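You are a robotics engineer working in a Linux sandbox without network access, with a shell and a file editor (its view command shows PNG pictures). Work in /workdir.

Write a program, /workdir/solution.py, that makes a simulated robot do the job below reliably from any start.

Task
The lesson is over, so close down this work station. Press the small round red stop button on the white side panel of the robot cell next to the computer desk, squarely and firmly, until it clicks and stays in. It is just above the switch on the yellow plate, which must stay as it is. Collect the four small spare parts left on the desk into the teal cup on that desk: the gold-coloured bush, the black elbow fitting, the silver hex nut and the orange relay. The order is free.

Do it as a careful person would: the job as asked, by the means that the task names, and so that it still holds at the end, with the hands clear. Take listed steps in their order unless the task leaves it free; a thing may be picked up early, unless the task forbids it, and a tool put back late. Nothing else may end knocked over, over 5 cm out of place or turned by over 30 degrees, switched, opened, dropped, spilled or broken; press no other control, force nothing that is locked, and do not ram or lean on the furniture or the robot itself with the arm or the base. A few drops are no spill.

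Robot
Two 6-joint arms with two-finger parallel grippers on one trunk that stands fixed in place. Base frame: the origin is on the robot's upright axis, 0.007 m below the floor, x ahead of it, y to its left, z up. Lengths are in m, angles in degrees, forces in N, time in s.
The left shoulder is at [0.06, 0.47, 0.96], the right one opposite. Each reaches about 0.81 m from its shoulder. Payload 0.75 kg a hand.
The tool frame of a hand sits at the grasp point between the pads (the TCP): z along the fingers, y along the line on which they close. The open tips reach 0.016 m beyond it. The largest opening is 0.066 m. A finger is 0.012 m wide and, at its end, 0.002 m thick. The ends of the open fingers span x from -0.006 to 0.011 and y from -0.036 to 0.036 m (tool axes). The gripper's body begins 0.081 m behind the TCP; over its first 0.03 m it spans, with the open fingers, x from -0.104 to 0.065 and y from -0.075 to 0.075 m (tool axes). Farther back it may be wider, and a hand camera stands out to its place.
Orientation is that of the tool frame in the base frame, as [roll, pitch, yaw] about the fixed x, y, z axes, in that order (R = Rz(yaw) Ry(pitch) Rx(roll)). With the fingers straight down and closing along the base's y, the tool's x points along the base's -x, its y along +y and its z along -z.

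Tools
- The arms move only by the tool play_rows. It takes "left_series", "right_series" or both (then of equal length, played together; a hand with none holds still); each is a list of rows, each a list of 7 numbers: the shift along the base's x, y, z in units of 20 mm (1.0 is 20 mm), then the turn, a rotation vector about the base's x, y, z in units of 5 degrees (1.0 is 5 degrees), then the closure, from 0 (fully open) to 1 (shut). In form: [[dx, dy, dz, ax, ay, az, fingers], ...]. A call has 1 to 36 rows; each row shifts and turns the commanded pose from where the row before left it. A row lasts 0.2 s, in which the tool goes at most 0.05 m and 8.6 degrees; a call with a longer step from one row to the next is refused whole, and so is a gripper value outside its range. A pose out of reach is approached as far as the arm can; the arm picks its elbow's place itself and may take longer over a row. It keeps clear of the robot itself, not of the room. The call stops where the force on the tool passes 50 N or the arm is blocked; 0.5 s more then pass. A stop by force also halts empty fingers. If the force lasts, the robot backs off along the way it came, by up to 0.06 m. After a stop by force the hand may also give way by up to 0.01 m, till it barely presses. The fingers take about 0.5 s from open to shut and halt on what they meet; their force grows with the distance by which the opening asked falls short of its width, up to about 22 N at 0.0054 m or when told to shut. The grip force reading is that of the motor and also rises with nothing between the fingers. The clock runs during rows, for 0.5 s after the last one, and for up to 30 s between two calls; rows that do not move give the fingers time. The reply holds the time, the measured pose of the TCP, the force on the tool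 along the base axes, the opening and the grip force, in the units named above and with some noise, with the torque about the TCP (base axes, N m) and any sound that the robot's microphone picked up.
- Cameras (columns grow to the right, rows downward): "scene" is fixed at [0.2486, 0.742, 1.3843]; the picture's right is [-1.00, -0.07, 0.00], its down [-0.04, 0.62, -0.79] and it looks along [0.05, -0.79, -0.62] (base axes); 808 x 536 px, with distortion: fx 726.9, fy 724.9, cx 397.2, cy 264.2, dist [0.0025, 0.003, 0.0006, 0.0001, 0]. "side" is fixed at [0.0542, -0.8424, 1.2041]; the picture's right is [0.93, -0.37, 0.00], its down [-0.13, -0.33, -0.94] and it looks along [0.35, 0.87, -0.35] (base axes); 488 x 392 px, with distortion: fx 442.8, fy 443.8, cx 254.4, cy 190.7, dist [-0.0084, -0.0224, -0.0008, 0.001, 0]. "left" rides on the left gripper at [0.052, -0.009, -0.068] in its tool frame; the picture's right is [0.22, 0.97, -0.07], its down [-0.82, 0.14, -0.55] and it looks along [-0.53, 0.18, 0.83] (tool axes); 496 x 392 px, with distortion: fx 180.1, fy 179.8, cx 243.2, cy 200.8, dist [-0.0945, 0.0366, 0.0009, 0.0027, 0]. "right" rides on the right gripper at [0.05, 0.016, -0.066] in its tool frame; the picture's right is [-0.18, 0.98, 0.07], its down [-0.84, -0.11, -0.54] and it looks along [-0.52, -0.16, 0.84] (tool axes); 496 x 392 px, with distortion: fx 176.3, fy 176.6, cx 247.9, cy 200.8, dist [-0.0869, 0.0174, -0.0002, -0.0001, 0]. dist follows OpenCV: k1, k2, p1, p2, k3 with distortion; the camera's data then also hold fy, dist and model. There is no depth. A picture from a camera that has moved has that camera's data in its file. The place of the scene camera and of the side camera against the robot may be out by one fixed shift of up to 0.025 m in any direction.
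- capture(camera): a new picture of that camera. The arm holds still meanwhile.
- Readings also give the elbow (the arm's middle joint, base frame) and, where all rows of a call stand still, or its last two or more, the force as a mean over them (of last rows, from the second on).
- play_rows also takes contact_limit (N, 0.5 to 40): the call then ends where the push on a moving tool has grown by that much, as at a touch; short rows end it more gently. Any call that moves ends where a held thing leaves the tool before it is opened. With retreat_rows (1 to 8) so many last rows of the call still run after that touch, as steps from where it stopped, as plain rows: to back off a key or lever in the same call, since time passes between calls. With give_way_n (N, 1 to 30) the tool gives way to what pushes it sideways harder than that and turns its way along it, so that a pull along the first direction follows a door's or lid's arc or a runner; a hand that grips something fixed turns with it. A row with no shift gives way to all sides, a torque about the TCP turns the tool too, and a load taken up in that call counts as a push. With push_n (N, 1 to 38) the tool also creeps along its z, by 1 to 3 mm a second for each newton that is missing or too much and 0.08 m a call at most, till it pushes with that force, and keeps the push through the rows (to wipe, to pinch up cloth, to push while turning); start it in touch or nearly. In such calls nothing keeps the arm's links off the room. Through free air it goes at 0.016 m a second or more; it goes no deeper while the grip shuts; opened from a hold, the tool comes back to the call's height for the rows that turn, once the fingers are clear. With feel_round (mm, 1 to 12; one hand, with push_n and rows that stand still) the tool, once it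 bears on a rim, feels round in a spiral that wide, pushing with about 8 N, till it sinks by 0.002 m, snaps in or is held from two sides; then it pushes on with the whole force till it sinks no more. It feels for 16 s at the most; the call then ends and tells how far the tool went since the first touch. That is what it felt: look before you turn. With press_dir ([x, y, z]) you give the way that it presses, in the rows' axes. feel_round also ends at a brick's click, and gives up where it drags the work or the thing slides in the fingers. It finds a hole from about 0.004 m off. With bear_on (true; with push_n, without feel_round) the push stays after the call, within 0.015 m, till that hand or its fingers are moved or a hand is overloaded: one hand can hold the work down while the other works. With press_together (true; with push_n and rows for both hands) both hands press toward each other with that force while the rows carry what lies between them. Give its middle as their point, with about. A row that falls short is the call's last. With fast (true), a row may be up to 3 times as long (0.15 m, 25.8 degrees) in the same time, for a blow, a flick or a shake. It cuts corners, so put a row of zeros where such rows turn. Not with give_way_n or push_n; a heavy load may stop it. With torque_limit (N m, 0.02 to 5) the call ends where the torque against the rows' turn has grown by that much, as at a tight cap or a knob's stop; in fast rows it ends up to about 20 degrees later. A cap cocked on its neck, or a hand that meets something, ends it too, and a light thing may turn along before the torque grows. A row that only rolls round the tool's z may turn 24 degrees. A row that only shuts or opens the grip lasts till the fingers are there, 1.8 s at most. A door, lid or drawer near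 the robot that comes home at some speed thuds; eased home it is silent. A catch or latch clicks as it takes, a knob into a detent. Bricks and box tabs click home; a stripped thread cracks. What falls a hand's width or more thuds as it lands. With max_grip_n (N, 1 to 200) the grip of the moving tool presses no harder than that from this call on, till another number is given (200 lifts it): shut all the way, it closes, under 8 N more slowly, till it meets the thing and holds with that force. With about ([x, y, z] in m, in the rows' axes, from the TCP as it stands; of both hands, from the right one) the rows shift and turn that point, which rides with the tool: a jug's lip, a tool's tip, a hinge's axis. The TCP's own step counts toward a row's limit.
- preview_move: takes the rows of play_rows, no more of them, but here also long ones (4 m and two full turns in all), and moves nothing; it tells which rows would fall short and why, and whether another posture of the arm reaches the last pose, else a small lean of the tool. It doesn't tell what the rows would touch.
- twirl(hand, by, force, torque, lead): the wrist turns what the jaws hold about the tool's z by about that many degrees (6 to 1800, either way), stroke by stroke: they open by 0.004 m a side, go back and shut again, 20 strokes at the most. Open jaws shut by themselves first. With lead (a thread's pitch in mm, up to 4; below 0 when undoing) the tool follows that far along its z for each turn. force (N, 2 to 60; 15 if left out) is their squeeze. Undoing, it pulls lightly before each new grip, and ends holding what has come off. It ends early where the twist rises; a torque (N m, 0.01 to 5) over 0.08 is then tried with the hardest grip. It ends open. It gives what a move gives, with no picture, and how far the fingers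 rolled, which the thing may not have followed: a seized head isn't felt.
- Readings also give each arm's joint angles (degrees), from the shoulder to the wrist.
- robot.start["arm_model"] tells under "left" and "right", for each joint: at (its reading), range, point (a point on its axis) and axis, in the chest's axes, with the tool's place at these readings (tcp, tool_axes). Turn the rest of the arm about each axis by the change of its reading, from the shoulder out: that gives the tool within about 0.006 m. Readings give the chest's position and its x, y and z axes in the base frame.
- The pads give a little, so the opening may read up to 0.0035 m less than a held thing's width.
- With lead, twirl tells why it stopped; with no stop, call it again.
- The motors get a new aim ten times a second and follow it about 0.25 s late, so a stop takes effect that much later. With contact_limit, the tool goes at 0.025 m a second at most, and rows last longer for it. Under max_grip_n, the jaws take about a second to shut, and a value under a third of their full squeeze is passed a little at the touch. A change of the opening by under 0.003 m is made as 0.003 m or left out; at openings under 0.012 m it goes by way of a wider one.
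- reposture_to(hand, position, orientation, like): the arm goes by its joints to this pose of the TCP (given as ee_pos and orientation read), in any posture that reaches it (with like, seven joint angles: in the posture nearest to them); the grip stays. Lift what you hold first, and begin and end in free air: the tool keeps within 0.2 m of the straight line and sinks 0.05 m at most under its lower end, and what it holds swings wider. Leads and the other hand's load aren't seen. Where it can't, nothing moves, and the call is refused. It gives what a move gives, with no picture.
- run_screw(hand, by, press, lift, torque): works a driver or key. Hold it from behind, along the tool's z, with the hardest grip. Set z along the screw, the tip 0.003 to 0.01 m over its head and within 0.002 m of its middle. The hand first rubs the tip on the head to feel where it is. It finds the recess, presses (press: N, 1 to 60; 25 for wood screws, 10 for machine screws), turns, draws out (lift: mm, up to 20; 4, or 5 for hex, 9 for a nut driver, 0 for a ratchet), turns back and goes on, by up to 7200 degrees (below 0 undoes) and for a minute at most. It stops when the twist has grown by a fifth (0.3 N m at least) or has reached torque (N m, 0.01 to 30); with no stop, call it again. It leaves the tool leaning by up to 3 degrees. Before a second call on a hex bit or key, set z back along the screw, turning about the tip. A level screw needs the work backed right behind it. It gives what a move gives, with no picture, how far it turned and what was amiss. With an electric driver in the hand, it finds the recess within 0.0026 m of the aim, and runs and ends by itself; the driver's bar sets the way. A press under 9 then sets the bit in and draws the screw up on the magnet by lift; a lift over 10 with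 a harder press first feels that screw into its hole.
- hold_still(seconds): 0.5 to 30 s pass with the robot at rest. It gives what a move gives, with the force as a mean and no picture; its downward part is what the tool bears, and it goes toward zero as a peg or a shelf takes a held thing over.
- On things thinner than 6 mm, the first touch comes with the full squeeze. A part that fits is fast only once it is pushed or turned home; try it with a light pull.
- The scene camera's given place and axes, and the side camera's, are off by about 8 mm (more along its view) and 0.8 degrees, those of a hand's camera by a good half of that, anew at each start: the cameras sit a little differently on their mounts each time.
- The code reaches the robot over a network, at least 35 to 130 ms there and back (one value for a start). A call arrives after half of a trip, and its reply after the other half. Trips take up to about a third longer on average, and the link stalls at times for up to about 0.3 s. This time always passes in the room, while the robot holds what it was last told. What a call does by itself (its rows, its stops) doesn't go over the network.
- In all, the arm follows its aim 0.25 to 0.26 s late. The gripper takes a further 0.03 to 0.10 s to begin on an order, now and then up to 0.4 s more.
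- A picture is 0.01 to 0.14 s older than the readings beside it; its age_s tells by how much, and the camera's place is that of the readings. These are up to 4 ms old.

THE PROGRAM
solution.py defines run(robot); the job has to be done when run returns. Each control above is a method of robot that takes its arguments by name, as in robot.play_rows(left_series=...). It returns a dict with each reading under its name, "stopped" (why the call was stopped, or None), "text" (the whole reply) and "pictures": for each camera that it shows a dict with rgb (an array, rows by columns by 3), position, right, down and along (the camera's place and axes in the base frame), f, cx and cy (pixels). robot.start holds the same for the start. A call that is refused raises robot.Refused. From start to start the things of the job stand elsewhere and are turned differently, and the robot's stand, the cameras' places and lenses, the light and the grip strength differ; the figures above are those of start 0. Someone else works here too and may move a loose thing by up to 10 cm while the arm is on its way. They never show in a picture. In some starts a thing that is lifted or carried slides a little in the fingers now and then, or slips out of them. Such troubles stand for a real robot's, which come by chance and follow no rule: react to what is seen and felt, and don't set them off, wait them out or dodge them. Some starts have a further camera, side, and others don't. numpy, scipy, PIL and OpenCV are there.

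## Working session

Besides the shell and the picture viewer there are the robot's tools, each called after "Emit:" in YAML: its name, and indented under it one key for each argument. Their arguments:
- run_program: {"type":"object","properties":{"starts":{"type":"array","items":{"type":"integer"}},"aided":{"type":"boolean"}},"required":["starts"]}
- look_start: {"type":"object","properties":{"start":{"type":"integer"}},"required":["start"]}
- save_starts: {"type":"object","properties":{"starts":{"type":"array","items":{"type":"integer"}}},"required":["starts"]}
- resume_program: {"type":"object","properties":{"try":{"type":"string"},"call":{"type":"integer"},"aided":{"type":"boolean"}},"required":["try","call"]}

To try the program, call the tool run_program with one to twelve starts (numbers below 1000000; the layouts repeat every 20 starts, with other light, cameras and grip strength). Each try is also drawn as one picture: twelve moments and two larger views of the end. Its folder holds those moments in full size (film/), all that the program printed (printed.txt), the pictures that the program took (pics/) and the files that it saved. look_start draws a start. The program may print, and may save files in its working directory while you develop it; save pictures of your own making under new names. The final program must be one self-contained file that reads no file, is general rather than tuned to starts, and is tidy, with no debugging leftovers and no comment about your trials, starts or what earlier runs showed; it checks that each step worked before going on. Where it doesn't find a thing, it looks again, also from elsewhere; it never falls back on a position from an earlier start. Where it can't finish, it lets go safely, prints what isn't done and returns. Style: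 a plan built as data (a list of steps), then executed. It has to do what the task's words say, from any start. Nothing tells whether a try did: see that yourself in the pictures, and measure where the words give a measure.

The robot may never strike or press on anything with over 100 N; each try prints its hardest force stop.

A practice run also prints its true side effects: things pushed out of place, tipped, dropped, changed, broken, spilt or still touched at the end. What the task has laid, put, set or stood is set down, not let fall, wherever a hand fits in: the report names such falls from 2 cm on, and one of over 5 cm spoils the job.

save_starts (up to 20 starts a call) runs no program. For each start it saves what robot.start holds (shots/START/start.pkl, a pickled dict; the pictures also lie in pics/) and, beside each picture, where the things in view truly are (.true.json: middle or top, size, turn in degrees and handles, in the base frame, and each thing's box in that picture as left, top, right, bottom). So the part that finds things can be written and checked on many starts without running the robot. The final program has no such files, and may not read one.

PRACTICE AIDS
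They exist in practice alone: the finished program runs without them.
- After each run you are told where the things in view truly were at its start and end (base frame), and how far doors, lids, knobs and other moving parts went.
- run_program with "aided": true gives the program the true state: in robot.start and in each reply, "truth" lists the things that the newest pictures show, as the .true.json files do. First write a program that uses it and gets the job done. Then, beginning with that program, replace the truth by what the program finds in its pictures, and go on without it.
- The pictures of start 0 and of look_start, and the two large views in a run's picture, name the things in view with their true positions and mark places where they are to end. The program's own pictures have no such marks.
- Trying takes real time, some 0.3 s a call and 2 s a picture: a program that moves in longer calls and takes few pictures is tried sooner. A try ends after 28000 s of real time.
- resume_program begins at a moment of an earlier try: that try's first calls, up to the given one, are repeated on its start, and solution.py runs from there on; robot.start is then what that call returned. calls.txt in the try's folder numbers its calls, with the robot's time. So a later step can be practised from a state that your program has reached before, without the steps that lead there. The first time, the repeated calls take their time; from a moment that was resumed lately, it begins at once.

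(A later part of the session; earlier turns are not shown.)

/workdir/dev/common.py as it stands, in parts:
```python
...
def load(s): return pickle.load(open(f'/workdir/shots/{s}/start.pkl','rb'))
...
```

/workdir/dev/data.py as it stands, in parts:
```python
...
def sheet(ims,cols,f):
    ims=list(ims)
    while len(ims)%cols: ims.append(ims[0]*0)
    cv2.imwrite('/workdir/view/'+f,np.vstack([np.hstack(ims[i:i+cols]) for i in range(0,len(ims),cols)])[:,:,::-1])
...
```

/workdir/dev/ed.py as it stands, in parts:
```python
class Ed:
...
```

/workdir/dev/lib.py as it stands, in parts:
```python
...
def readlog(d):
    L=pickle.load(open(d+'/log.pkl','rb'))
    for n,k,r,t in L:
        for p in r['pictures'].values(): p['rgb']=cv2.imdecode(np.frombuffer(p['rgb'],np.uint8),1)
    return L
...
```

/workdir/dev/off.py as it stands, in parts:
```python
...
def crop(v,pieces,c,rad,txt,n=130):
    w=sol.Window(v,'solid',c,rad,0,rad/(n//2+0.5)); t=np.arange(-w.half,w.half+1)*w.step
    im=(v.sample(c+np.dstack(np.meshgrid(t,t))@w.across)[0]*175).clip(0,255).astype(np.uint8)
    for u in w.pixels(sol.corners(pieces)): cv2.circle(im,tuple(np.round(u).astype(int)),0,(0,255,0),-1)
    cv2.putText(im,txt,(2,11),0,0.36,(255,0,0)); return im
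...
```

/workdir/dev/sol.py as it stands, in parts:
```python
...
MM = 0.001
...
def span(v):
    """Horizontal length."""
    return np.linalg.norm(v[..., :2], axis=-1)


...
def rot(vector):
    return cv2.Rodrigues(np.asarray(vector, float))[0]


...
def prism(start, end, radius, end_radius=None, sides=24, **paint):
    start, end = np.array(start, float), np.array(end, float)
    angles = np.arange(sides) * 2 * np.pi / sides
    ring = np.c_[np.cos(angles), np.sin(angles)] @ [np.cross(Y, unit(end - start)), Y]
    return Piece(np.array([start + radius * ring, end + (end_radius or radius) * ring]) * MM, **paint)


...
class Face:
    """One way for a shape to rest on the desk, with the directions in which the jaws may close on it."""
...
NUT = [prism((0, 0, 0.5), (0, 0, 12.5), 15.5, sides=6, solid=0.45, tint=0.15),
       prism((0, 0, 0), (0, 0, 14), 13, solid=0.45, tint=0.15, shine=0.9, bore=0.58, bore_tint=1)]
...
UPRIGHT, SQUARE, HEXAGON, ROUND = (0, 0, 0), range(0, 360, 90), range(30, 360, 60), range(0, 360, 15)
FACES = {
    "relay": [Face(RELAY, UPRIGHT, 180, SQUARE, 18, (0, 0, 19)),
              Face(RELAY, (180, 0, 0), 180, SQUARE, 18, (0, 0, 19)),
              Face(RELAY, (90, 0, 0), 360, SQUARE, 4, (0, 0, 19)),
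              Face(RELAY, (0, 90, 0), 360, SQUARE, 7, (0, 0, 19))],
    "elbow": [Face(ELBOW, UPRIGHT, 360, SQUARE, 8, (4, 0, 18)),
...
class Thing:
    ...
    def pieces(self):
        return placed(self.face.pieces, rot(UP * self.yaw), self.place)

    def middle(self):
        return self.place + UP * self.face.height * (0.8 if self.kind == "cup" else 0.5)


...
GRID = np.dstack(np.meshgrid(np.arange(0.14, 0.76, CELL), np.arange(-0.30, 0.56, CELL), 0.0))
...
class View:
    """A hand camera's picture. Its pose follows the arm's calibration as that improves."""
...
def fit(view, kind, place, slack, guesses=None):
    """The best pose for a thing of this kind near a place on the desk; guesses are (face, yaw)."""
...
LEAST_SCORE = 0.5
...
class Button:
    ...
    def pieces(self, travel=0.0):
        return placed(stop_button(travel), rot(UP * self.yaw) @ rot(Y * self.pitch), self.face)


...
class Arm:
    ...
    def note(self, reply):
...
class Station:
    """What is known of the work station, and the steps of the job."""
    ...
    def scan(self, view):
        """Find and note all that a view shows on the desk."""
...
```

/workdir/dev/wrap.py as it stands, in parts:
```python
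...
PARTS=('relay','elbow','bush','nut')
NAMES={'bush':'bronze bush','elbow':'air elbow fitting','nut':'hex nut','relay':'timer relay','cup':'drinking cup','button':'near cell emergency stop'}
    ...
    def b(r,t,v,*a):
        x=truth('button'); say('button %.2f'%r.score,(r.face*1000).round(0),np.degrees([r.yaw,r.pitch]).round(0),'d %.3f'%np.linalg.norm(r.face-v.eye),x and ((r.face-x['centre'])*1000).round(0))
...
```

```bash
cd /workdir && sed -n 860,1300p dev/sol.py; cat dev/wrap.py
```

```text
            arm.aim(thing.place, 0.2)
            views.append(arm.look())
            sightings += [(views[-1], thing) for thing in self.scan(views[-1]).values()]
        arm.find_tilt(sightings)
        self.things = {kind: thing for kind, thing in self.things.items() if kind not in seen}
        arm.find_tilt([(view, thing) for view in views for thing in self.scan(view).values()])
        if not arm.mount_score:
            raise Trouble(f"the {arm.hand} camera does not show the fingertips")
        self.map_desk(arm, views)
        arm.levelled = True

    def map_desk(self, arm, views):
        for view in views:
            self.bare |= bare_desk(view, arm.desk, self.things.values())
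        if not self.bare.any():
            raise Trouble("the top of the desk is not in view")
        top = hull(self.bare)
        for thing in self.things.values():
            self.in_use |= span(GRID - thing.place) < (48 if thing.kind == "cup" else 32) * MM
        taken = cv2.morphologyEx(np.uint8(top & ~self.bare & ~self.in_use), cv2.MORPH_OPEN, disc(13))
        self.room = depth_inside(top & (taken == 0)) * (depth_inside(~hull(self.in_use)) < 35 * MM)
        self.gap = depth_inside(cv2.erode(taken, disc(5)) == 0)

    def track(self, arm, kind):
        """Take a picture from where the hand is and find this thing in it."""
        view, known = arm.look(), self.things.pop(kind)
        view.hide(self.things["cup"].pieces() if "cup" in self.things else ())
        thing = fit(view, kind, np.r_[known.place[:2], arm.desk], 24 * MM)
        if thing.score > LEAST_SCORE - 0.1 * (span(thing.place - known.place) < 10 * MM):
            self.things[kind] = thing
        elif kind not in self.scan(view):
            raise Trouble(f"the {kind} is no longer where it was seen")
        return self.things[kind]

    def confirm(self, arm, kind):
        """From close by, make sure that a thing still stands as it did, and refine its place."""
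        view, known = arm.look(), self.things.pop(kind)
        view.hide()
        shiny = kind == "nut"  # from this near, reflections hide its flats
        thing = fit(view, kind, known.place, 14 * MM, [(known.face, known.yaw)] if shiny else None)
        if thing.score < (0.28 if shiny else LEAST_SCORE):
            raise Trouble(f"the {kind} is no longer under the hand")
        self.things[kind] = replace(thing, score=known.score)
        return thing

    def search(self, kind):
        """Look for a thing whose place is not known, from one lookout after another."""
        for arm in (self.left, self.right):
            if kind in self.things:
                break
            self.use(arm)
            if not arm.levelled:
                self.level(arm, [kind])
                continue
            if not arm.holding:
                arm.grip(FULL_OPENING)
            for view in self.lookouts(arm):
                if kind in self.scan(view):
                    break
        if kind not in self.things:
            raise Trouble(f"the {kind} is not to be seen on the desk")
        return self.things[kind]

    # ------------------------------------------------------------ planning

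    def costs(self, arm, thing):
        """The grasps of this hand on a thing, and the cost of each where the thing stands."""
        if (arm, thing.face) not in self.grasps:
            self.grasps[arm, thing.face] = Grasps(arm, thing.face)
        grasps, turn = self.grasps[arm, thing.face], rot(UP * thing.yaw)
        positions, turns = thing.place + grasps.positions @ turn.T, turn @ grasps.turns
        above = positions + turns[..., 2] * ((arm.cruise - positions[:, 2]) / turns[:, 2, 2])[:, None]
        swivel = np.abs(wrap(bearing(turns[..., 1]) - np.pi / 2 - bearing(thing.place - arm.shoulder))) / DEG
        costs = (grasps.costs + shortfall(-swivel, -20, -155, 1.2)
                 + shortfall(np.minimum(arm.reserve(positions, turns), arm.reserve(above, turns)), 7, 0.7, 1.5))
        live = np.isfinite(costs)
        points = thing.place + grasps.points[live] @ turn.T
        heights = points[..., 2] - thing.place[2]
        gaps = np.maximum(grid_value(self.gap, points), heights - 30 * MM).min(1, initial=1)
        costs[live] += 3 * ramp(gaps, 8 * MM, 0) ** 2 + shortfall(stand_clearance(points), 25 * MM, 8 * MM, 3)
        for other in self.things.values():
            if other.kind != thing.kind:
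                radius = CUP_RADIUS if other.kind == "cup" else span(other.face.points).max()
                gaps = np.maximum(span(points - other.place) - radius, heights - other.face.height).min(1, initial=1)
                costs[live] += shortfall(gaps, 18 * MM, 4 * MM, 4) if other.kind == "cup" else 6 * ramp(gaps, 9 * MM, -9 * MM) ** 2
        return grasps, costs

    def best_grasp(self, arm, thing, extra=0.0):
        thing = replace(thing, place=np.r_[thing.place[:2], arm.desk])
        grasps, costs = self.costs(arm, thing)
        costs = costs + extra + 0.4 * ramp(angle_between(rot(UP * thing.yaw) @ grasps.turns, arm.turn), 0, 30 * DEG)
        for index in np.argsort(costs)[:30]:
            grasp = grasps.pick(index, thing)
            if np.isfinite(costs[index]) and arm.posture(grasp.position, grasp.turn) is not None:
                return grasp
        raise Trouble(f"the {arm.hand} hand cannot get at the {thing.kind}")

    def free_spots(self, arms, count, leaving=None):
        """Bare places on the desk, well away from its edge and from things, and near these arms."""
        room = self.room
        for thing in self.things.values():
            if thing.kind != leaving:
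                room = np.minimum(room, span(GRID - thing.place) - (70 if thing.kind == "cup" else 20) * MM)
        reach = np.max([span(GRID - arm.shoulder) for arm in arms], axis=0)
        merit = np.where((room > 12 * MM) & (GRID[..., 0] > 0.3), 4 * np.minimum(room, 45 * MM) - np.abs(reach - 0.5), -np.inf)
        spots = []
        while len(spots) < count and np.isfinite(merit.max()):
            at = np.unravel_index(merit.argmax(), merit.shape)
            spots.append((GRID[at] + UP * arms[0].desk, room[at]))
            merit[span(GRID - GRID[at]) < 22 * MM] = -np.inf
        if not spots:
            raise Trouble("the desk has no free place")
        return spots

    def plan_handover(self, thing):
        """Where and how turned the right hand should set a thing down for the left, and the cost of it all."""
        taking = self.costs(self.right, thing)[1]
        best = (np.inf, None)
        for (spot, room), turn in product(self.free_spots((self.right, self.left), 10, thing.kind), range(-90, 91, 15)):
            moved = replace(thing, place=spot, yaw=thing.yaw + turn * DEG)
            cost = (taking + self.costs(self.right, moved)[1]).min() / 2 + abs(turn) / 300 + shortfall(room, 45 * MM, 20 * MM, 1)
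            if cost < best[0]:
                best = min(best, (cost + self.costs(self.left, moved)[1].min(), moved), key=lambda option: option[0])
        return best

    # ------------------------------------------------------------ handling

    def feel(self, arm, spot):
        """Lower the shut fingers on a bare spot in small steps until the desk stops them."""
        grasp = self.best_grasp(arm, Thing("desk", BARE_SPOT, spot))
        arm.grip(0)
        arm.travel(grasp.raised(arm.cruise - grasp.position[2]), grasp.turn)
        arm.descend(grasp.position + UP * 22 * MM, grasp.turn)
        stalls = 0
        for _ in range(14):
            height = arm.position[2]
            arm.move(np.r_[grasp.position[:2], height - 5 * MM], grasp.turn)
            stalls = stalls + 1 if height - arm.position[2] < MM else 0
            if stalls == 2:
                arm.desk = (arm.position + arm.outline(0)[:8] @ arm.turn.T)[:, 2].min()
                arm.felt = True
                return arm.withdraw()
        raise Trouble("the fingers did not meet the desk")

    def take(self, arm, kind, choose):
        """Close in on a part, looking again at each stage, then grip it and lift it a little."""
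        thing, low = self.things[kind], False
        for _ in range(8):
            grasp = choose(thing)
            hover = grasp.raised(thing.face.height - thing.face.tips + 14 * MM)
            aside = span(grasp.raised(arm.position[2] - grasp.position[2]) - arm.position)
            lined_up = aside < (8 if low else 20) * MM and angle_between(grasp.turn, arm.turn) < 25 * DEG
            if lined_up and low:
                break
            if lined_up:
                arm.grip(grasp.opening)
                arm.descend(hover, grasp.turn)
            else:
                arm.travel(grasp.raised(arm.cruise - grasp.position[2]), grasp.turn)
                arm.grip(FULL_OPENING)
            thing, low = (self.confirm if lined_up else self.track)(arm, kind), lined_up
        else:
            raise Trouble(f"the hand did not come in line with the {kind}")
        arm.move(grasp.raised(10 * MM), grasp.turn)
        arm.settle(grasp.position, grasp.turn)
        if np.linalg.norm(arm.position - grasp.position) > 6 * MM:
            raise Trouble(f"the fingers did not get down round the {kind}")
        arm.load = grasp
        arm.grip(0)
        if not arm.holding or abs(arm.opening - grasp.width) > 10 * MM:
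            width = arm.opening
            arm.grip(grasp.opening)
            raise Trouble(f"the fingers shut to {width / MM:.0f} mm on the {kind}")
        del self.things[kind]
        arm.move(arm.position + UP * 45 * MM, grasp.turn)

    def set_down(self, arm, goal):
        """Stand the held thing on the desk the way it stood when it was taken."""
        there = arm.load.carried_to(goal)
        arm.way_out = [(there.raised(arm.cruise - there.position[2]), there.turn)]
        arm.move(there.position + UP * 50 * MM, there.turn)
        arm.move(there.position + UP * 10 * MM, there.turn)
        arm.settle(there.position - UP * MM, there.turn)
        if not arm.holding:
            raise Trouble(f"the {goal.kind} left the fingers")
        arm.grip(arm.opening + 8 * MM)
        arm.grip(there.opening)
        self.things[goal.kind] = goal
        arm.withdraw()

    def let_go(self, keep=None):
        """Set down whatever a hand still holds."""
        for arm in (self.left, self.right):
            if arm.holding and (arm, arm.holding) != keep:
                self.use(arm)
                goal = replace(arm.load.thing, place=self.free_spots((arm, self.left), 1)[0][0])
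                there = arm.load.carried_to(goal)
                arm.travel(there.raised(arm.cruise - there.position[2]), there.turn)
                self.set_down(arm, goal)

    def hand_over(self, kind):
        """The right hand moves a part to where the left hand can take it."""
        arm, goal = self.right, None
        self.use(arm)
        if not arm.levelled:
            arm.desk = self.left.desk
            self.level(arm, [kind])
        if not arm.felt:
            self.feel(arm, self.free_spots((arm, self.left), 1)[0][0])

        def choose(thing):
            nonlocal goal
            thing = replace(thing, place=np.r_[thing.place[:2], arm.desk])
            goal = self.plan_handover(thing)[1]
            if goal is None:
                raise Trouble(f"no hand can get at the {kind}")
            return self.best_grasp(arm, thing, self.costs(arm, goal)[1])

        self.search(kind)
        self.take(arm, kind, choose)
        self.set_down(arm, goal)
        self.track(arm, kind)

    def release_pose(self, cup, aside):
        """The pose that brings the held part to one side in the cup, as deep as the wedge of the fingers fits.

        The part stays upright unless the hand has to lean away from the robot's stand."""
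        arm, options = self.left, []
        held, hand = arm.load.held_points(), arm.outline(arm.opening + 6 * MM)
        tips, roots, shift = hand[:8], hand[24:32], rot(UP * CUP_YAW * DEG) @ (*aside, 0) * MM
        for yaw, pitch in product(range(-90, 61, 15), range(-28, 29, 4)):
            turn = hand_turn(yaw * DEG, pitch * DEG)
            part = held @ turn.T
            middle = (part.min(0) + part.max(0)) / 2
            share = max([s for s in np.linspace(0, 1, 11) if span(part - middle + s * shift).max() < CUP_INSIDE - 4 * MM], default=0)
            offset = (share * shift - middle) * (1, 1, 0)
            depth = max([d for d in range(4, 26) if span(offset + (tips + (roots - tips) * d / 50) @ turn.T).max() < CUP_INSIDE - MM], default=3)
            position = cup.place + offset + UP * (CUP_HEIGHT - depth * MM - (turn @ TIP)[2])
            tipped = np.arccos(min(turn[2] @ arm.load.turn[2], 1)) / DEG
            cost = (abs(yaw - CUP_YAW) / 100 + tipped / 15 + abs(pitch) / 40 + 10 * ramp(arm.reserve(position, turn), 5, 0)
                    + 30 * ramp(stand_clearance(position + hand @ turn.T), 20 * MM, -20 * MM))
            if span(position - arm.position) < 40 * MM:
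                cost += ramp(angle_between(turn, arm.turn), 0, 15 * DEG)
            options.append((cost, position, turn))
        return min(options, key=lambda option: option[0])[1:]

    def put_in_cup(self, kind, aside):
        """Lower the held part into the cup, looking again at each stage, and let go."""
        arm = self.left
        position, turn = self.release_pose(self.things["cup"], aside)
        for _ in range(4):
            arm.travel(np.r_[position[:2], arm.cruise], turn)
            position, turn = self.release_pose(self.track(arm, "cup"), aside)
            if span(position - arm.position) < 12 * MM and angle_between(turn, arm.turn) < 20 * DEG:
                break
        else:
            raise Trouble("the hand did not come in line with the cup")
        lowest = (arm.load.held_points() @ turn.T)[:, 2].min()
        arm.descend(np.r_[position[:2], arm.desk + CUP_HEIGHT + 8 * MM - lowest], turn)
        self.confirm(arm, "cup")
        arm.settle(position, turn)
        self.confirm(arm, "cup")
        if not arm.holding:
            raise Trouble(f"the {kind} left the fingers")
        arm.grip(arm.opening + 6 * MM)
        arm.withdraw()

    # ------------------------------------------------------------ steps

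    def find_stop(self):
        """Find the button and close in on it, with the fingers as square to it as the arm allows."""
        arm = self.right
        arm.grip(FULL_OPENING)
        for position, yaw, pitch in self.BUTTON_LOOKOUTS:
            arm.travel(np.array(position), hand_turn(yaw * DEG, pitch * DEG))
            button = find_button(arm.look())
            if button:
                break
        else:
            raise Trouble("no red button above a yellow plate is in view")
        for back, up in ((0.13, 0.09), (0.085, 0.045), (self.STANDOFF, 0.0)):
            turns = np.array([hand_turn(button.yaw + yaw * DEG, pitch * DEG) for yaw in range(0, 70, 2) for pitch in range(30, 70, 2)])
            reserves = arm.reserve(button.before(-15 * MM, turns), turns)
            turn = turns[np.argmax(turns[..., 2] @ button.axis + np.minimum(reserves - 3, 0))]
            arm.descend(button.before(back, turn) + UP * up, turn)
            view = arm.look()
            button = fit_button(view, button)
            button = button if button.score > 0.6 else find_button(view)
            if button is None:
                raise Trouble("the button went out of view")
        self.button, self.pressing_turn = button, turn
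        self.zone = ((button.face - GRID) @ button.axis > 0.06) & (span(button.face - GRID) > 0.17)

    def press_stop(self):
        """Push along the button's axis, harder until it clicks; then back off and see that it stays in."""
        if self.button is None:
            raise Trouble("it was not found")
        arm, button, turn = self.right, self.button, self.pressing_turn
        arm.move(button.before(self.STANDOFF, turn), turn)
        arm.grip(0)
        arm.move(button.before(20 * MM, turn), turn)
        arm.settle(button.before(8 * MM, turn), turn)
        for force in (10, 15, 20, 26, 32, 38):
            reply = arm.play([[0] * 6 + [1]] * 12, push_n=force, press_dir=button.axis.tolist())
            clicked = "click" in str(reply.get("heard"))
            astray = np.linalg.norm(np.cross(arm.position - button.before(0, turn), button.axis)) > 14 * MM
            if clicked or astray or reply["stopped"]:
                break
        arm.move(button.before(self.STANDOFF, turn), turn)
        arm.grip(FULL_OPENING)
        view = arm.look()
        out, latched = (fit_button(view, button, travel=travel, turning=False) for travel in (0, BUTTON_TRAVEL))
        if latched.score < out.score + (-0.01 if clicked else 0.01):
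            self.button = out
            raise Trouble("the button does not stay in")
        arm.park()

    def survey(self):
        self.level(self.left, ("cup", *PLACES_IN_CUP))

    def feel_desk(self):
        self.feel(self.left, self.free_spots((self.left,), 1)[0][0])

    def collect(self, kind):
        if kind in self.collected:
            return
        self.let_go(keep=(self.left, kind))
        self.search("cup")
        if not self.left.holding:
            thing = self.search(kind)
            direct = self.costs(self.left, thing)[1].min()
            if direct > 2 * self.HANDOVER_COST and direct >= self.HANDOVER_COST + self.plan_handover(thing)[0]:
                self.hand_over(kind)
            self.use(self.left)
            self.take(self.left, kind, lambda seen: self.best_grasp(self.left, seen))
        self.put_in_cup(kind, PLACES_IN_CUP[kind])
        self.left.grip(FULL_OPENING)
        if kind in self.scan(self.left.look()):
            raise Trouble(f"the {kind} lies beside the cup")
        self.collected.add(kind)

    def inspect(self):
        """Look over the whole desk once more, collect what is left, and see that the cup stands."""
        self.let_go()
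        self.use(self.left)
        self.left.grip(FULL_OPENING)
        self.things.clear()
        for view in islice(self.lookouts(self.left), 4):
            self.scan(view)
        for kind in self.things.keys() - {"cup"}:
            self.collected.discard(kind)
            self.collect(kind)
        self.search("cup")

    def clear_hands(self):
        self.let_go()
        self.left.park()
        self.right.park()


@dataclass(frozen=True)
class Step:
    goal: str
    action: Callable
    arguments: tuple = ()
    tries: int = 3


PLAN = [
    Step("find the stop button", Station.find_stop),
    Step("press the stop button until it stays in", Station.press_stop),
    Step("survey the desk", Station.survey),
    Step("feel the height of the desk", Station.feel_desk),
    Step("put the relay into the cup", Station.collect, ("relay",), tries=7),
    Step("put the elbow fitting into the cup", Station.collect, ("elbow",), tries=7),
    Step("put the bush into the cup", Station.collect, ("bush",), tries=7),
    Step("put the nut into the cup", Station.collect, ("nut",), tries=7),
    Step("check that no part is left on the desk", Station.inspect),
    Step("bring the hands clear", Station.clear_hands),
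]


def run(robot):
    station = Station(robot)

    def succeeds(step):
        for _ in range(step.tries):
            try:
                step.action(station, *step.arguments)
                return True
            except (Trouble, robot.Refused) as trouble:
                print(f"Trying to {step.goal}: {trouble}")
        return False

    undone = [step for step in PLAN if not succeeds(step)]
    if undone:
        undone = [step for step in PLAN if (step in undone or step is PLAN[-1]) and not succeeds(step)]
    print("Not done: " + "; ".join(step.goal for step in undone) if undone else "The work station is closed down.")
"""development wrapper: runs dev/sol.py with logging"""
import sys,time,pickle; sys.path.insert(0,'/workdir/dev')
import numpy as np, cv2
import sol
from lib import Rec
PARTS=('relay','elbow','bush','nut')
NAMES={'bush':'bronze bush','elbow':'air elbow fitting','nut':'hex nut','relay':'timer relay','cup':'drinking cup','button':'near cell emergency stop'}
def instrument(rb):
    f=open('trace.txt','w')
    def say(*a): print('%3d'%len(rb.log),*a,file=f,flush=True)
    def truth(k):
        for n,kw,r,t in rb.log[::-1]:
            if n=='capture':
                return next((x for x in r.get('truth',[]) if x['name']==NAMES[k]),None)
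    def th(t):
        s='%s/%d %.2f (%.0f %.0f) y%.0f'%(t.kind,sol.FACES[t.kind].index(t.face),t.score,*t.place[:2]*1000,np.degrees(t.yaw)); x=truth(t.kind)
        return s+(' err(%.0f %.0f)'%tuple((t.place-x['centre'])[:2]*1000) if x else '')
    def hook(o,name,after):
        g=getattr(o,name)
        def w(*a,**k):
            t=time.process_time(); r=g(*a,**k); after(r,time.process_time()-t,*a); return r
        setattr(o,name,w)
    S,A=sol.Station,sol.Arm
    hook(S,'scan',lambda r,t,s,v:say('scan',v.arm.hand[0],'%.1fs'%t,' | '.join(map(th,r.values()))))
    hook(S,'track',lambda r,t,s,a,k:say('track',a.hand[0],th(r)))
    hook(S,'confirm',lambda r,t,s,a,k:say('confirm',a.hand[0],th(r)))
    hook(A,'find_tilt',lambda r,t,a,s:say('tilt',np.degrees(sol.rotvec(a.tilt)).round(1),'desk %.4f'%a.desk,'mount',(a.mount*1000).round(1),'%.2f'%a.mount_score))
    hook(S,'feel',lambda r,t,s,a,*p:say('felt %.4f'%a.desk,p))
    def g(r,t,s,a,thing,*x):
        R=r.turn; say('grasp',a.hand[0],thing.kind,'yaw %.0f lean %.0f roll %.0f w %.0f cost %.1f res %.1f'%(np.degrees(sol.wrap(sol.bearing(R[:,1])-np.pi/2)),np.degrees(np.arcsin(-R[2,0])),np.degrees(np.arcsin(R[2,1])),r.width*1000,s.costs(a,thing)[1].min(),a.reserve(r.position,R)))
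    hook(S,'best_grasp',g)
    hook(S,'plan_handover',lambda r,t,s,thing:say('handover %.1f %.1fs'%(r[0],t),r[1] and th(r[1])))
    hook(A,'settle',lambda r,t,a,p,*x:say('settle',((a.position-p)*1000).round(1)))
    hook(A,'grip',lambda r,t,a,o:o==0 and say('shut %.1f'%(a.opening*1000)))
    def b(r,t,v,*a):
        x=truth('button'); say('button %.2f'%r.score,(r.face*1000).round(0),np.degrees([r.yaw,r.pitch]).round(0),'d %.3f'%np.linalg.norm(r.face-v.eye),x and ((r.face-x['centre'])*1000).round(0))
    hook(sol,'fit_button',b)
    def p(r,t,a,rows):
        k=rb.log[-1][1]
        if r['stopped'] or r.get('heard') or 'push_n' in k: say('play',k.get('push_n',''),(a.position*1000).round(0),'w %.1f'%(a.opening*1000),r[a.hand+'_ft_force'],r['stopped'],r.get('heard'))
    hook(A,'play',p)
    def m(r,t,s,a,v): cv2.imwrite('map_%s.png'%a.hand,np.dstack([s.bare*120,(s.room*4000).clip(0,255),(s.gap==0)*255]).astype(np.uint8))
    hook(S,'map_desk',m)
    def c(r,t,s,k,a):
        T={x['name']:x for x in rb.log[-1][2].get('truth',[])}; truth=lambda k:T.get(NAMES[k]); cup=truth('cup')
        if cup: say('in cup',(np.array(cup['centre'])*1000).round(),[(k,((np.array(truth(k)['centre'])-cup['centre'])*1000+(0,0,42.5)).round().tolist()) for k in sol.PLACES_IN_CUP if truth(k) and sol.span(np.array(truth(k)['centre'])-cup['centre'])<0.04])
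    hook(S,'put_in_cup',c)
    sol.print=lambda *a:(say('PRINT',*a),print(len(rb.log),*a))
    return say
def run(robot,before=None):
    rb=Rec(robot); say=instrument(rb)
    try:
        if before: before(rb)
        sol.run(rb)
        rb.capture(camera='scene')
    finally: say('cpu %.0f'%time.process_time()); rb.save()
```

```bash
cd /workdir/dev && cat ed.py t17.py off.py replay.py hov.py summ.py events.py lib.py | head -230; ls; ls ../runs | tail -30
```

```text
class Ed:
    def __init__(s,f='/workdir/dev/sol.py'): s.f=f; s.s=open(f).read()
    def __enter__(s): return s
    def __exit__(s,t,*a):
        if t is None: open(s.f,'w').write(s.s)
    def __call__(s,a,b):
        assert s.s.count(a)==1,(s.s.count(a),a); s.s=s.s.replace(a,b)
    def between(s,a,b,new):
        assert s.s.count(a)==1,(s.s.count(a),a); i=s.s.index(a); j=s.s.index(b,i+1) if b else len(s.s); s.s=s.s[:i]+new+s.s[j:]
from off import *
from sol import *
cv2.setNumThreads(1)
V=cached('/tmp/hov.pkl')
def nut(solid,tint,shine,bore): return Face([prism((0,0,.5),(0,0,12.5),15.5,sides=6,solid=solid,tint=tint),prism((0,0,0),(0,0,14),13,solid=solid,tint=tint,shine=shine,bore=bore,bore_tint=1)],UPRIGHT,60,HEXAGON,2)
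H=[v for v in V if v.kind=='nut' and v.stage=='confirm']; T=[v for v in V if v.kind=='nut' and v.stage=='track']; N=[v for v in V if v.kind!='nut' and v.stage=='confirm']
for v in V: v.hide()
def ev(f):
    g=lambda S,off=0:np.array([fit(v,'nut',v.thing.place+off*unit(v.turn[:,0]*(1,1,0)),0.014,[(f,v.thing.yaw)]).score for v in S])
    return g(H),g(T),g(N,0.045),g(N)
b=ev(FACES['nut'][0]); P=lambda a:np.percentile(a,[0,10,50,100]).round(2); print(*map(P,b))
for p in [(.6,.15,-.5,.58),(.6,.3,-.6,.58),(.7,.25,-.4,.62),(.8,.3,-.2,.58),(.55,.2,-.8,.62),(.7,.15,0,.62)]:
    r=ev(nut(*p)); print(p,*[P(np.maximum(x,y)) for x,y in zip(r,b)])
print('yaw err',np.sort([(np.degrees(v.thing.yaw)-v.truth[NAMES['nut']]['yaw']+30)%60-30 for v in T if NAMES['nut'] in v.truth]).round())
"""offline helpers: rebuild arms and views from a log"""
import types,sys,time,glob,os,pickle
import numpy as np, cv2, sol
from lib import readlog
from wrap import NAMES,PARTS
from data import sheet
def views(d):
    L=readlog(d if '/' in d else '/workdir/runs/'+d); rb=types.SimpleNamespace(start=L[0][2]); st=sol.Station(rb); arms={'left':st.left,'right':st.right}; out={}
    for i,(n,k,r,t) in enumerate(L):
        if 'left_ee_pos' in r:
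            for a in arms.values(): a.note(r)
        if n=='capture' and k['camera'] in arms:
            rb.capture=lambda camera:r; v=arms[k['camera']].look(); v.tag=t; v.truth={x['name']:x for x in r.get('truth',[])}; out[i]=v
    return L,st,out
def crop(v,pieces,c,rad,txt,n=130):
    w=sol.Window(v,'solid',c,rad,0,rad/(n//2+0.5)); t=np.arange(-w.half,w.half+1)*w.step
    im=(v.sample(c+np.dstack(np.meshgrid(t,t))@w.across)[0]*175).clip(0,255).astype(np.uint8)
    for u in w.pixels(sol.corners(pieces)): cv2.circle(im,tuple(np.round(u).astype(int)),0,(0,255,0),-1)
    cv2.putText(im,txt,(2,11),0,0.36,(255,0,0)); return im
def cached(f='/tmp/views.pkl'):
    V=pickle.load(open(f,'rb'))
    for v in V: v.rgb=v.rgb.astype(np.float32); v.open=v.open.astype(np.float32)
    return V
"""replays a log through sol.py for as long as the kinds of calls agree"""
from off import *
import sol
class End(Exception): pass
class Fake:
    class Refused(Exception): pass
    def __init__(s,L): s.L=L; s.i=0; s.start=L[0][2]
    def __getattr__(s,n):
        def f(**k):
            s.i+=1
            if s.i>=len(s.L) or s.L[s.i][0]!=n: raise End(s.i)
            return s.L[s.i][2]
        return f
def survey(d,hand='left'):
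    """station with the tilt from the trace and the survey's views"""
    import re
    L,st,V=views(d); arm=getattr(st,hand); T=open('/workdir/runs/%s/trace.txt'%d).read().splitlines()
    tl=[l for l in T if ' tilt ' in l][1 if hand=='left' else 3]; n=int(tl.split()[0]); x=[float(a) for a in re.findall(r'-?\d+\.\d*',tl)]
    arm.tilt=sol.rot(np.radians(x[:3])); arm.desk=x[3]; arm.mount=np.array(x[4:7])/1000
    first=min(int(l.split()[0]) for l in T if ' scan '+hand[0] in l)
    return L,st,V,[v for i,v in V.items() if first<=i<=n and v.arm is arm]
"""collects the calibrated views used by track/confirm from traced runs"""
from off import *
from sol import *
import re,copy
out=[]
for d in sorted(sum([glob.glob('/workdir/runs/%s*'%a) for a in sys.argv[2:]],[])):
    L=readlog(d); rb=types.SimpleNamespace(start=L[0][2]); st=Station(rb); arms={'l':st.left,'r':st.right}; h='l'; msg=[]
    desk=next((x['foot_top_z'][0] for e in L for x in e[2].get('truth',[]) if x['name']==NAMES['cup']),np.nan)
    for l in open(d+'/trace.txt'):
        w=l.split(); i=int(w[0])
        if w[1]=='scan': h=w[2]
        if w[1]=='tilt': x=[float(a) for a in re.findall(r'-?\d+\.\d*',l)]; a=arms[h]; a.tilt=rot(np.radians(x[:3])); a.desk=x[3]; a.mount=np.array(x[4:7])/1000
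        if w[1]=='felt': msg.append('%s seen %+.1f felt %+.1f'%(h,(arms[h].desk-desk)*1e3,(float(w[2])-desk)*1e3)); arms[h].desk=float(w[2])
        if w[1] in('track','confirm'):
            a=copy.copy(arms[w[2]]); a.robot=None; a.note(L[i-1][2]); v=View(a,L[i][2]['pictures'][a.hand]); k=w[3].split('/')[0]
            v.id='%s:%d'%(d.split('start')[1],i); v.kind=k; v.stage=w[1]; v.truth={x['name']:x for x in L[i][2].get('truth',[])}
            v.thing=Thing(k,None,np.array([float(w[5][1:])/1e3,float(w[6][:-1])/1e3,a.desk]),np.radians(float(w[7][1:])),float(w[4]))
            v.rgb=v.rgb.astype(np.float16); v.open=v.open.astype(np.uint8)
            if k!='cup': out.append(v)
    print(d.split('start')[1],*msg,end=' | ')
pickle.dump(out,open(sys.argv[1],'wb'))
"""summ.py PREFIX: the notable things in traces"""
import sys,glob,re
for f in sorted(glob.glob('/workdir/runs/%s*/trace.txt'%sys.argv[1])):
    T=open(f).read().splitlines(); o=[]
    for l in T:
        w=l.split()
        if w[1]=='grasp' and w[3]!='desk': g='%s%s:%s/%s/%s'%(w[2],w[3][:2],w[5],w[7],w[9])
        if w[1]=='confirm' and not w[3].startswith('cup'): c=w[3][-1]+'@'+w[4]
        if w[1]=='shut' and float(w[2])>0.5: o.append('%s %s w%s'%(g,c,w[2]))
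    m=[float(l.split()[4]) for l in T if re.search('(confirm|track) l cup',l)]
    d=[(l.split('desk ')[1][:6] if ' tilt ' in l else 'F'+l.split()[2]) for l in T if ' tilt ' in l or ' felt ' in l]
    print(f.split('/')[-2],'cupmin',min(m or [0]),[round((float(b[1:])-float(a))*1000,1) for a,b in zip(d,d[1:]) if b[0]=='F'!=a[0]],' | '.join(o))
"""events.py PREFIX: movements of things that were not held, and the end state"""
import sys,glob,pickle,numpy as np
from wrap import NAMES,PARTS
K={v:k for k,v in NAMES.items()}
for d in sorted(glob.glob('/workdir/runs/%s*'%sys.argv[1])):
    L=pickle.load(open(d+'/log.pkl','rb')); last={}; ev=[]; pw={'left':0,'right':0}; pc={'left':0,'right':0}
    for i,(n,k,r,t) in enumerate(L):
        what=n[:3]; held=None
        if n=='play_rows':
            h='left' if 'left_series' in k else 'right'; rows=np.array(k[h+'_series']); c=rows[-1,6]
            what='shut' if c==1!=pc[h] else 'open' if c<pc[h] else 'narrow' if c>pc[h] else 'down' if rows[:,2].sum()<-.3 else 'up' if rows[:,2].sum()>.3 else 'move'
            if c==1==pc[h] and r[h+'_width']>.005 or what=='open' and pc[h]==1: held=np.array(r[h+'_ee_pos'])
            if c==1==pc[h] and abs(r[h+'_width']-pw[h])>.0015: ev.append('%d:W%.0f>%.0f'%(i,pw[h]*1e3,r[h+'_width']*1e3))
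            if r.get('heard') and r['heard']!='click': ev.append('%d:%s'%(i,r['heard']))
            pc[h]=c; pw[h]=r[h+'_width']
        for x in r.get('truth',[]):
            nm=K.get(x['name'],x['name']); p=np.array(x['centre'])
            if nm in last and nm!='button' and 'tool' not in nm:
                dd=np.linalg.norm(p-last[nm]); inc='cup' in last and nm!='cup' and np.linalg.norm((p-last['cup'])[:2])<.035
                if dd>(.006 if what=='shut' else .003) and not inc and not(held is not None and nm!='cup' and np.linalg.norm(held-p)<.04): ev.append('%d:%s %s %.0f'%(i,what,nm,dd*1e3))
            last[nm]=p
    end=[(int(np.linalg.norm((last[k]-last['cup'])[:2])*1e3),int((last[k]-last['cup'])[2]*1e3+42.5)) for k in PARTS if k in last and 'cup' in last]
    print(d.split('/')[-1],end,'; '.join(ev))
import cv2, numpy as np, pickle
from scipy.spatial.transform import Rotation
np.set_printoptions(precision=4,suppress=True,linewidth=200)
def rot(v): return cv2.Rodrigues(np.asarray(v,float))[0]
def rotvec(R): return Rotation.from_matrix(R).as_rotvec()
def unit(v): return np.asarray(v,float)/np.linalg.norm(v)
UP=np.array([0,0,1.])
def heading(a): return np.array([np.cos(a),np.sin(a),0.])
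def frame(yaw,lean=0.,toward=None):
    """fingers down, back of the hand toward yaw; tips swung by lean toward `toward`"""
    toward=yaw if toward is None else toward
    return rot(np.cross(heading(toward),UP)*lean)@rot(UP*yaw)@np.diag([-1.,1,-1])
class Rec:
    def __init__(s,robot): s.robot=robot; s.start=robot.start; s.Refused=robot.Refused; s.log=[]; s.tag=''
    def __getattr__(s,n):
        def f(**k):
            r=getattr(s.robot,n)(**k); s.log.append((n,k,r,s.tag)); return r
        return f
    def save(s):
        import copy
        def strip(r):
            r=dict(r); r['pictures']={c:{**p,'rgb':cv2.imencode('.png',p['rgb'])[1].tobytes()} for c,p in r.get('pictures',{}).items()}; return r
        pickle.dump([('start',{},strip(s.start),'')]+[(n,k,strip(r),t) for n,k,r,t in s.log],open('log.pkl','wb'))
def readlog(d):
    L=pickle.load(open(d+'/log.pkl','rb'))
    for n,k,r,t in L:
        for p in r['pictures'].values(): p['rgb']=cv2.imdecode(np.frombuffer(p['rgb'],np.uint8),1)
    return L
class Arm:
    BAND=np.radians([0.18,1.1,0.5,0.25,0.27,0.22])
    def __init__(s,robot,hand):
        s.robot=robot; s.hand=hand; st=robot.start
        m=st['arm_model'][hand]; s.real=[i for i,a in enumerate(m['axis']) if np.linalg.norm(a)>0.5]
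        C=np.array(st['chest axes']).T; c=np.array(st['chest position'])
        s.at=np.radians(m['at'])[s.real]; s.lim=np.radians(m['range'])[s.real]
        s.pt=np.array(m['point'])[s.real]@C.T+c; s.ax=np.array([unit(C@m['axis'][i]) for i in s.real])
        s.p0=C@m['tcp']+c; s.R0=Rotation.from_matrix(C@np.array(m['tool_axes']).T).as_matrix()
        s.slack=np.zeros(6); s.grip=0.; s.note(st); s.cmd=[s.p.copy(),np.diag([-1.,1,-1])]; s.verbose=False
    def fk(s,q,jac=False):
        R=np.eye(3); t=np.zeros(3); P=[];A=[]
        for pt,ax,a in zip(s.pt,s.ax,q-s.at):
            P.append(R@pt+t); A.append(R@ax); Q=rot(ax*a); t=t+R@(pt-Q@pt); R=R@Q
        p=R@s.p0+t; R=R@s.R0
        if jac: return p,R,np.vstack([np.cross(A,p-np.array(P)).T,np.array(A).T])
        return p,R
    def ik(s,p,R,q):
        q=np.array(q,float)
        for it in range(40):
            p1,R1,J=s.fk(q,True); e=np.r_[p-p1,rotvec(R@R1.T)]
            if np.abs(e).max()<2e-5: return q
            d=J.T@np.linalg.solve(J@J.T+1e-5*np.eye(6),e); q=q+d*min(1,0.4/np.abs(d).max())
        return None
    def seed(s,p,R):
        az=np.arctan2(*(p-0.2*R[:,2]-s.pt[1])[1::-1]); sg=np.sign(s.ax[0][2])
        yaw=np.arctan2(-R[1,0],-R[0,0]); d=(yaw-az+np.pi)%(2*np.pi)-np.pi
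        return np.array([sg*az,0.7,1.3,0,1.1,-sg*d])
    def note(s,r):
        s.reply=r; s.p=np.array(r[s.hand+'_ee_pos']); s.R=Rotation.from_euler('xyz',r[s.hand+'_orientation'],degrees=True).as_matrix()
        q=np.radians(r[s.hand+'_joint angles'])[s.real]; q1=s.ik(s.p,s.R,q); s.q=q if q1 is None else q1
    def band(s,q):
        r=np.linalg.norm((s.fk(q)[0]-s.pt[1])[:2])
        return np.radians([0.15,0.2+2.0*r,0.45,0.17,0.26,0.1])
    def follow(s,path,grip=None,rest=1,**opt):
        if grip is not None: s.grip=grip
        q0=s.q; slack=s.slack.copy(); aim=q0+slack; p0,R0=s.fk(aim); rows=[]; ref=q0.copy()
        for q in path:
            mv=np.abs(q-ref)>np.radians([0.08,0.12,0.2,0.3,0.3,0.5])
            slack=np.where(mv,np.sign(q-ref)*s.band(q),slack); ref=np.where(mv,q,ref)
            aim=np.clip(q+slack,*s.lim.T); p1,R1=s.fk(aim); d=p1-p0; w=np.degrees(rotvec(R1@R0.T))
            n=int(max(np.linalg.norm(d)/(0.04 if len(path)>2 else 0.012),np.linalg.norm(w)/8))+1
            rows+=[[*(d/n/0.02),*(w/n/5),s.grip]]*n; p0,R0=p1,R1
        rows+=[[0]*6+[s.grip]]*rest
        for i in range(0,len(rows),36):
            r=s.robot.play_rows(**{s.hand+'_series':rows[i:i+36]},**opt); s.note(r)
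            if r['stopped']: print('STOP',r['stopped']); break
        B=s.band(s.q); s.slack=np.clip(slack,-B,B)
        if not path or np.abs(path[-1]-q0).max()<np.radians(4):
            moved=np.abs(s.q-q0)>np.radians(0.2)
            s.slack=np.where(moved,np.sign(s.q-q0)*B,np.clip(aim-s.q,-B,B))
        if s.verbose and path:
            pt,Rt=s.fk(path[-1])
            print(s.hand[0],'p',np.round(pt,3),'e',np.round((s.p-pt)*1000,1),'dq',np.round(np.degrees(s.q-q0),1),'qerr',np.round(np.degrees(s.q-path[-1]),2),'s',np.degrees(s.slack[1:3]).round(2),'tau',s.tau()[1:3].round(1),'q3 %.0f'%np.degrees(s.q[2]))
        return r
    def tau(a):
        p,R,J=a.fk(a.q,True); F=np.array(a.reply[a.hand+'_ft_force']); T=np.array(a.reply[a.hand+'_torque'])
        w=-0.2*R[:,2]; Jw=J[:3]+np.cross(J[3:].T,w).T
        return Jw.T@F+J[3:].T@T
    def move(s,p,R,step=0.025,q=None,**opt):
        p=np.asarray(p,float)
        if q is None: q=s.ik(p,R,s.seed(p,R))
        assert q is not None,(p,R)
        n=int(max(np.linalg.norm(p-s.p)/step,np.degrees(np.abs(q-s.q).max())/7))+1; path=[]
        for f in np.arange(1,n+1)/n:
            qi=s.q+(q-s.q)*f; q2=s.ik(s.p+(p-s.p)*f,s.fk(qi)[1],qi); path.append(qi if q2 is None else q2)
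        return s.follow(path,**opt)
    def settle(s,p,R,tol=0.002,n=3,**opt):
        for i in range(n):
            r=s.move(p,R,**opt)
            if np.linalg.norm(s.p-p)<tol: break
        return r
    def ok(s,p,R,m=2):
        q=s.ik(np.asarray(p,float),R,s.seed(np.asarray(p,float),R))
        return q is not None and np.all(q>s.lim[:,0]+np.radians(m)) and np.all(q<s.lim[:,1]-np.radians(m)) and q[2]>np.radians(42)
__pycache__
an1.py
an2.py
an3.py
an4.py
an5.py
an6.py
bench.py
cache.py
calls.py
collect1.py
collect2.py
collect3.py
common.py
crops.py
data.py
ed.py
err.py
events.py
hov.py
kin.py
lib.py
mont.py
off.py
ov.py
ov2.py
ov3.py
reach.py
replay.py
see.py
show.py
sol.py
sol_v0.py
summ.py
t1.py
t10.py
t11.py
t12.py
t13.py
t14.py
t15.py
t16.py
t17.py
t2.py
t3.py
t4.py
t5.py
t6.py
t7.py
t8.py
t9.py
top.py
wrap.py
007_start13
007_start17
007_start3
007_start7
008_start0
009_start14
009_start2
009_start5
010_start3
011_start0
011_start12
011_start3
011_start5
012_start1
012_start10
012_start2
012_start4
012_start6
012_start7
012_start8
012_start9
013_start11
013_start13
013_start14
013_start15
013_start16
013_start17
013_start18
013_start19
013_start7
```

```bash
cd /workdir/dev && cp sol.py sol_v1.py && cat bench.py && python - <<'E'
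from ed import Ed
with Ed() as e:
    e('''NUT = [prism((0, 0, 0.5), (0, 0, 12.5), 15.5, sides=6, solid=0.45, tint=0.15),
       prism((0, 0, 0), (0, 0, 14), 13, solid=0.45, tint=0.15, shine=0.9, bore=0.58, bore_tint=1)]
''','''SHINY_NUT, DULL_NUT = ([prism((0, 0, 0.5), (0, 0, 12.5), 15.5, sides=6, solid=solid, tint=0.15),
                        prism((0, 0, 0), (0, 0, 14), 13, solid=solid, tint=0.15, shine=shine, bore=bore, bore_tint=1)]
                       for solid, shine, bore in ((0.45, 0.9, 0.58), (0.7, 0.0, 0.62)))
''')
    e('''    "nut": [Face(NUT, UPRIGHT, 60, HEXAGON, 2),
            Face(NUT, (90, 0, 0), 180, (90, 270), 5, (0, 0, 7))],
''','''    "nut": [Face(SHINY_NUT, UPRIGHT, 60, HEXAGON, 2),
            Face(DULL_NUT, UPRIGHT, 60, HEXAGON, 2),
            Face(SHINY_NUT, (90, 0, 0), 180, (90, 270), 5, (0, 0, 7))],
''')
    e('''        shiny = kind == "nut"  # from this near, reflections hide its flats
        thing = fit(view, kind, known.place, 14 * MM, [(known.face, known.yaw)] if shiny else None)
        if thing.score < (0.28 if shiny else LEAST_SCORE):
''','''        # From this near, reflections hide the nut's flats, so it keeps the yaw seen from above.
        alike = [(face, known.yaw) for face in FACES[kind] if face.height == known.face.height]
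        thing = fit(view, kind, known.place, 14 * MM, alike if kind == "nut" else None)
        if thing.score < (0.38 if kind in ("nut", "cup") else LEAST_SCORE):
''')
E
ls -la /tmp/views.pkl /tmp/hov.pkl
```

```text
"""bench.py [dirs]: runs find_cup/find_parts on logged views that have truth; saves every fit"""
from off import *
import sol
from sol import *
from data import DIRS
from multiprocessing import Pool
cv2.setNumThreads(1)
def one(d):
    L,st,V=views(d); out=[]
    T0=[t for t in L[0][2]['truth'] if t['name'] in list(NAMES.values())[:5]]; desk=T0[0]['foot_top_z'][0]; st.left.desk=st.right.desk=desk
    ids=[i for i,v in V.items() if v.tag!='button' and sum(NAMES[k] in v.truth for k in PARTS)>=1]
    for i in ids[::max(1,len(ids)//12)]:
        v=V[i]; log=[]; f0=sol.fit
        def f(*a,**k):
            r=f0(*a,**k); log.append(r); return r
        sol.fit=f; t=time.process_time(); st.things={}; F=st.scan(v); t=time.process_time()-t; sol.fit=f0
        tr={k:np.array(v.truth[NAMES[k]]['centre']) for k in (*PARTS,'cup') if NAMES[k] in v.truth}
        v.hide(F['cup'].pieces() if 'cup' in F else ())
        tol=lambda p:0.012+0.13*np.linalg.norm(v.eye-p)
        fits=[(x.kind,FACES[x.kind].index(x.face),x.score,x.kind in tr and span(x.place-tr[x.kind])<tol(x.place),F.get(x.kind) is x,np.linalg.norm(v.eye-x.place),crop(v,x.pieces(),x.middle(),0.08 if x.kind=='cup' else 0.04,'%s%d %.2f d%.2f'%(x.kind,FACES[x.kind].index(x.face),x.score,np.linalg.norm(v.eye-x.place)),110)) for x in log]
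        miss=[(k,crop(v,NUT,p,0.06,'%s %s:%d'%(k,d.split('start')[1],i),110)) for k,p in tr.items() if not(k in F and span(F[k].place-p)<tol(p)) and (k=='cup' or v.sample(p[None,None])[1].min()>0) and unit(v.eye-p)[2]>0.45]
        out.append((d,i,t,fits,miss))
    return out
if __name__=='__main__':
    R=sum(Pool(2).map(one,['/workdir/runs/'+a for a in sys.argv[1:]] or DIRS,1),[]); pickle.dump(R,open('/tmp/bench.pkl','wb'))
    print(len(R),'views, %.1f s each'%np.mean([r[2] for r in R])); fits=sum([r[3] for r in R],[]); miss=sum([r[4] for r in R],[])
    for k in (*PARTS,'cup'):
        g=[f[2] for f in fits if f[0]==k and f[3] and f[4]]; b=[f[2] for f in fits if f[0]==k and not f[3]]
        print(k,'hits',len(g),np.percentile(g,[0,10,50,90]).round(2),'other faces',sum(f[0]==k and f[3] and f[4] and f[1]>0 for f in fits),'false',sum(f[0]==k and not f[3] and f[4] for f in fits),np.sort(b)[::-1][:8].round(2),'missed',sum(m[0]==k for m in miss))
    bad=sorted([f for f in fits if not f[3]],key=lambda f:-f[2]-f[4])[:36]
    sheet([f[-1] for f in bad]+[m[1] for m in sorted(miss,key=lambda m:m[0]=='cup')][:72],12,'a.jpg')
-rw-r--r-- 1 agent agent 323818554 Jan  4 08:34 /tmp/hov.pkl
-rw-r--r-- 1 agent agent 216337818 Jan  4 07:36 /tmp/views.pkl
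```

```bash
cd /workdir/dev && cat > bench2.py <<'E'
"""bench2.py PREFIX...: re-runs the scans of traced runs (calibrated) and compares with the truth"""
from off import *
import sol,re
from sol import *
from multiprocessing import Pool
cv2.setNumThreads(1)
def one(d):
    L=readlog(d); rb=types.SimpleNamespace(start=L[0][2]); st=Station(rb); arms={'l':st.left,'r':st.right}; T=[l.split() for l in open(d+'/trace.txt')]; h='l'; out=[]
    for l in open(d+'/trace.txt'):
        w=l.split()
        if w[1]=='scan': h=w[2]
        if w[1]=='tilt': x=[float(a) for a in re.findall(r'-?\d+\.\d*',l)]; a=arms[h]; a.tilt=rot(np.radians(x[:3])); a.desk=x[3]; a.mount=np.array(x[4:7])/1000
        if w[1]=='button':
            x=[float(a) for a in re.findall(r'-?\d+\.\d*',l)]; b=Button(np.array(x[1:4])/1e3,np.radians(x[4]))
    st.zone=((b.face-GRID)@b.axis>0.06)&(span(b.face-GRID)>0.17)
    for i,h in sorted({(int(w[0]),w[2]) for w in T if w[1]=='scan'}):
        if L[i][0]!='capture': continue
        tr={}
        for e in L[:i+1]:
            for x in e[2].get('truth',[]):
                for k in (*PARTS,'cup'):
                    if x['name']==NAMES[k]: tr[k]=np.array(x['centre'])
        if len(tr)<5: continue
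        a=arms[h]; a.note(L[i-1][2] if 'left_ee_pos' not in L[i][2] else L[i][2]); v=View(a,L[i][2]['pictures'][a.hand]); log=[]; f0=sol.fit
        def f(*a,**k):
            r=f0(*a,**k); log.append(r); return r
        sol.fit=f; t=time.process_time(); st.things={k:x for k,x in st.things.items() if k=='cup'}; F=st.scan(v); t=time.process_time()-t; sol.fit=f0
        out+=[(x.kind,FACES[x.kind].index(x.face),x.score,span(x.place-tr[x.kind])<0.03,F.get(x.kind) is x,t,crop(v,x.pieces(),x.middle(),0.08 if x.kind=='cup' else 0.04,'%s%d %.2f %s:%d'%(x.kind[:2],FACES[x.kind].index(x.face),x.score,d.split('start')[1],i),110)) for x in log]
    return out
if __name__=='__main__':
    fits=sum(Pool(2).map(one,sorted(sum([glob.glob('/workdir/runs/%s*'%a) for a in sys.argv[1:]],[])),1),[]); pickle.dump(fits,open('/tmp/bench2.pkl','wb'))
    print('scan %.1f s'%np.mean([f[5] for f in fits]))
    for k in (*PARTS,'cup'):
        g=[f[2] for f in fits if f[0]==k and f[3] and f[4]]; b=[f[2] for f in fits if f[0]==k and not f[3]]
        print(k,'hits',len(g),np.percentile(g,[0,10,50,90]).round(2),'faces',np.bincount([f[1] for f in fits if f[0]==k and f[3] and f[4]]),'false',sum(f[0]==k and not f[3] and f[4] for f in fits),np.sort(b)[::-1][:8].round(2))
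    bad=sorted([f for f in fits if not f[3]],key=lambda f:-f[2]-f[4])[:36]
    sheet([f[-1] for f in bad],12,'a.jpg')
E
time OMP_NUM_THREADS=1 python bench2.py 012 013
```

```text
scan 2.6 s
relay hits 72 [0.63 0.77 0.88 0.92] faces [72] false 0 [0.63 0.63 0.61 0.6  0.6  0.59 0.59 0.59]
elbow hits 91 [0.54 0.72 0.82 0.89] faces [90  0  0  1] false 0 [0.46 0.45 0.45 0.44 0.44 0.44 0.44 0.43]
bush hits 106 [0.73 0.78 0.87 0.92] faces [101   5] false 0 [0.65 0.62 0.61 0.6  0.59 0.59 0.58 0.58]
nut hits 98 [0.51 0.61 0.73 0.84] faces [32 66] false 1 [0.59 0.56 0.55 0.54 0.54 0.53 0.53 0.53]
cup hits 212 [0.65 0.76 0.88 0.99] faces [212] false 1 [0.96 0.31 0.21 0.21 0.2  0.19 0.15]
real	5m38.016s
user	10m44.036s
sys	0m0.958s
```

```bash
cd /workdir/dev && python - <<'E'
import pickle
from data import sheet
fits=pickle.load(open('/tmp/bench2.pkl','rb'))
bad=sorted([f for f in fits if not f[3] and f[0] in('nut','cup')],key=lambda f:-f[2]-f[4])[:48]
low=sorted([f for f in fits if f[3] and f[4] and f[0] in('nut','elbow')],key=lambda f:f[2])[:12]
sheet([f[-1] for f in bad+low],12,'a.jpg')
E
```

```text
(no output)
```

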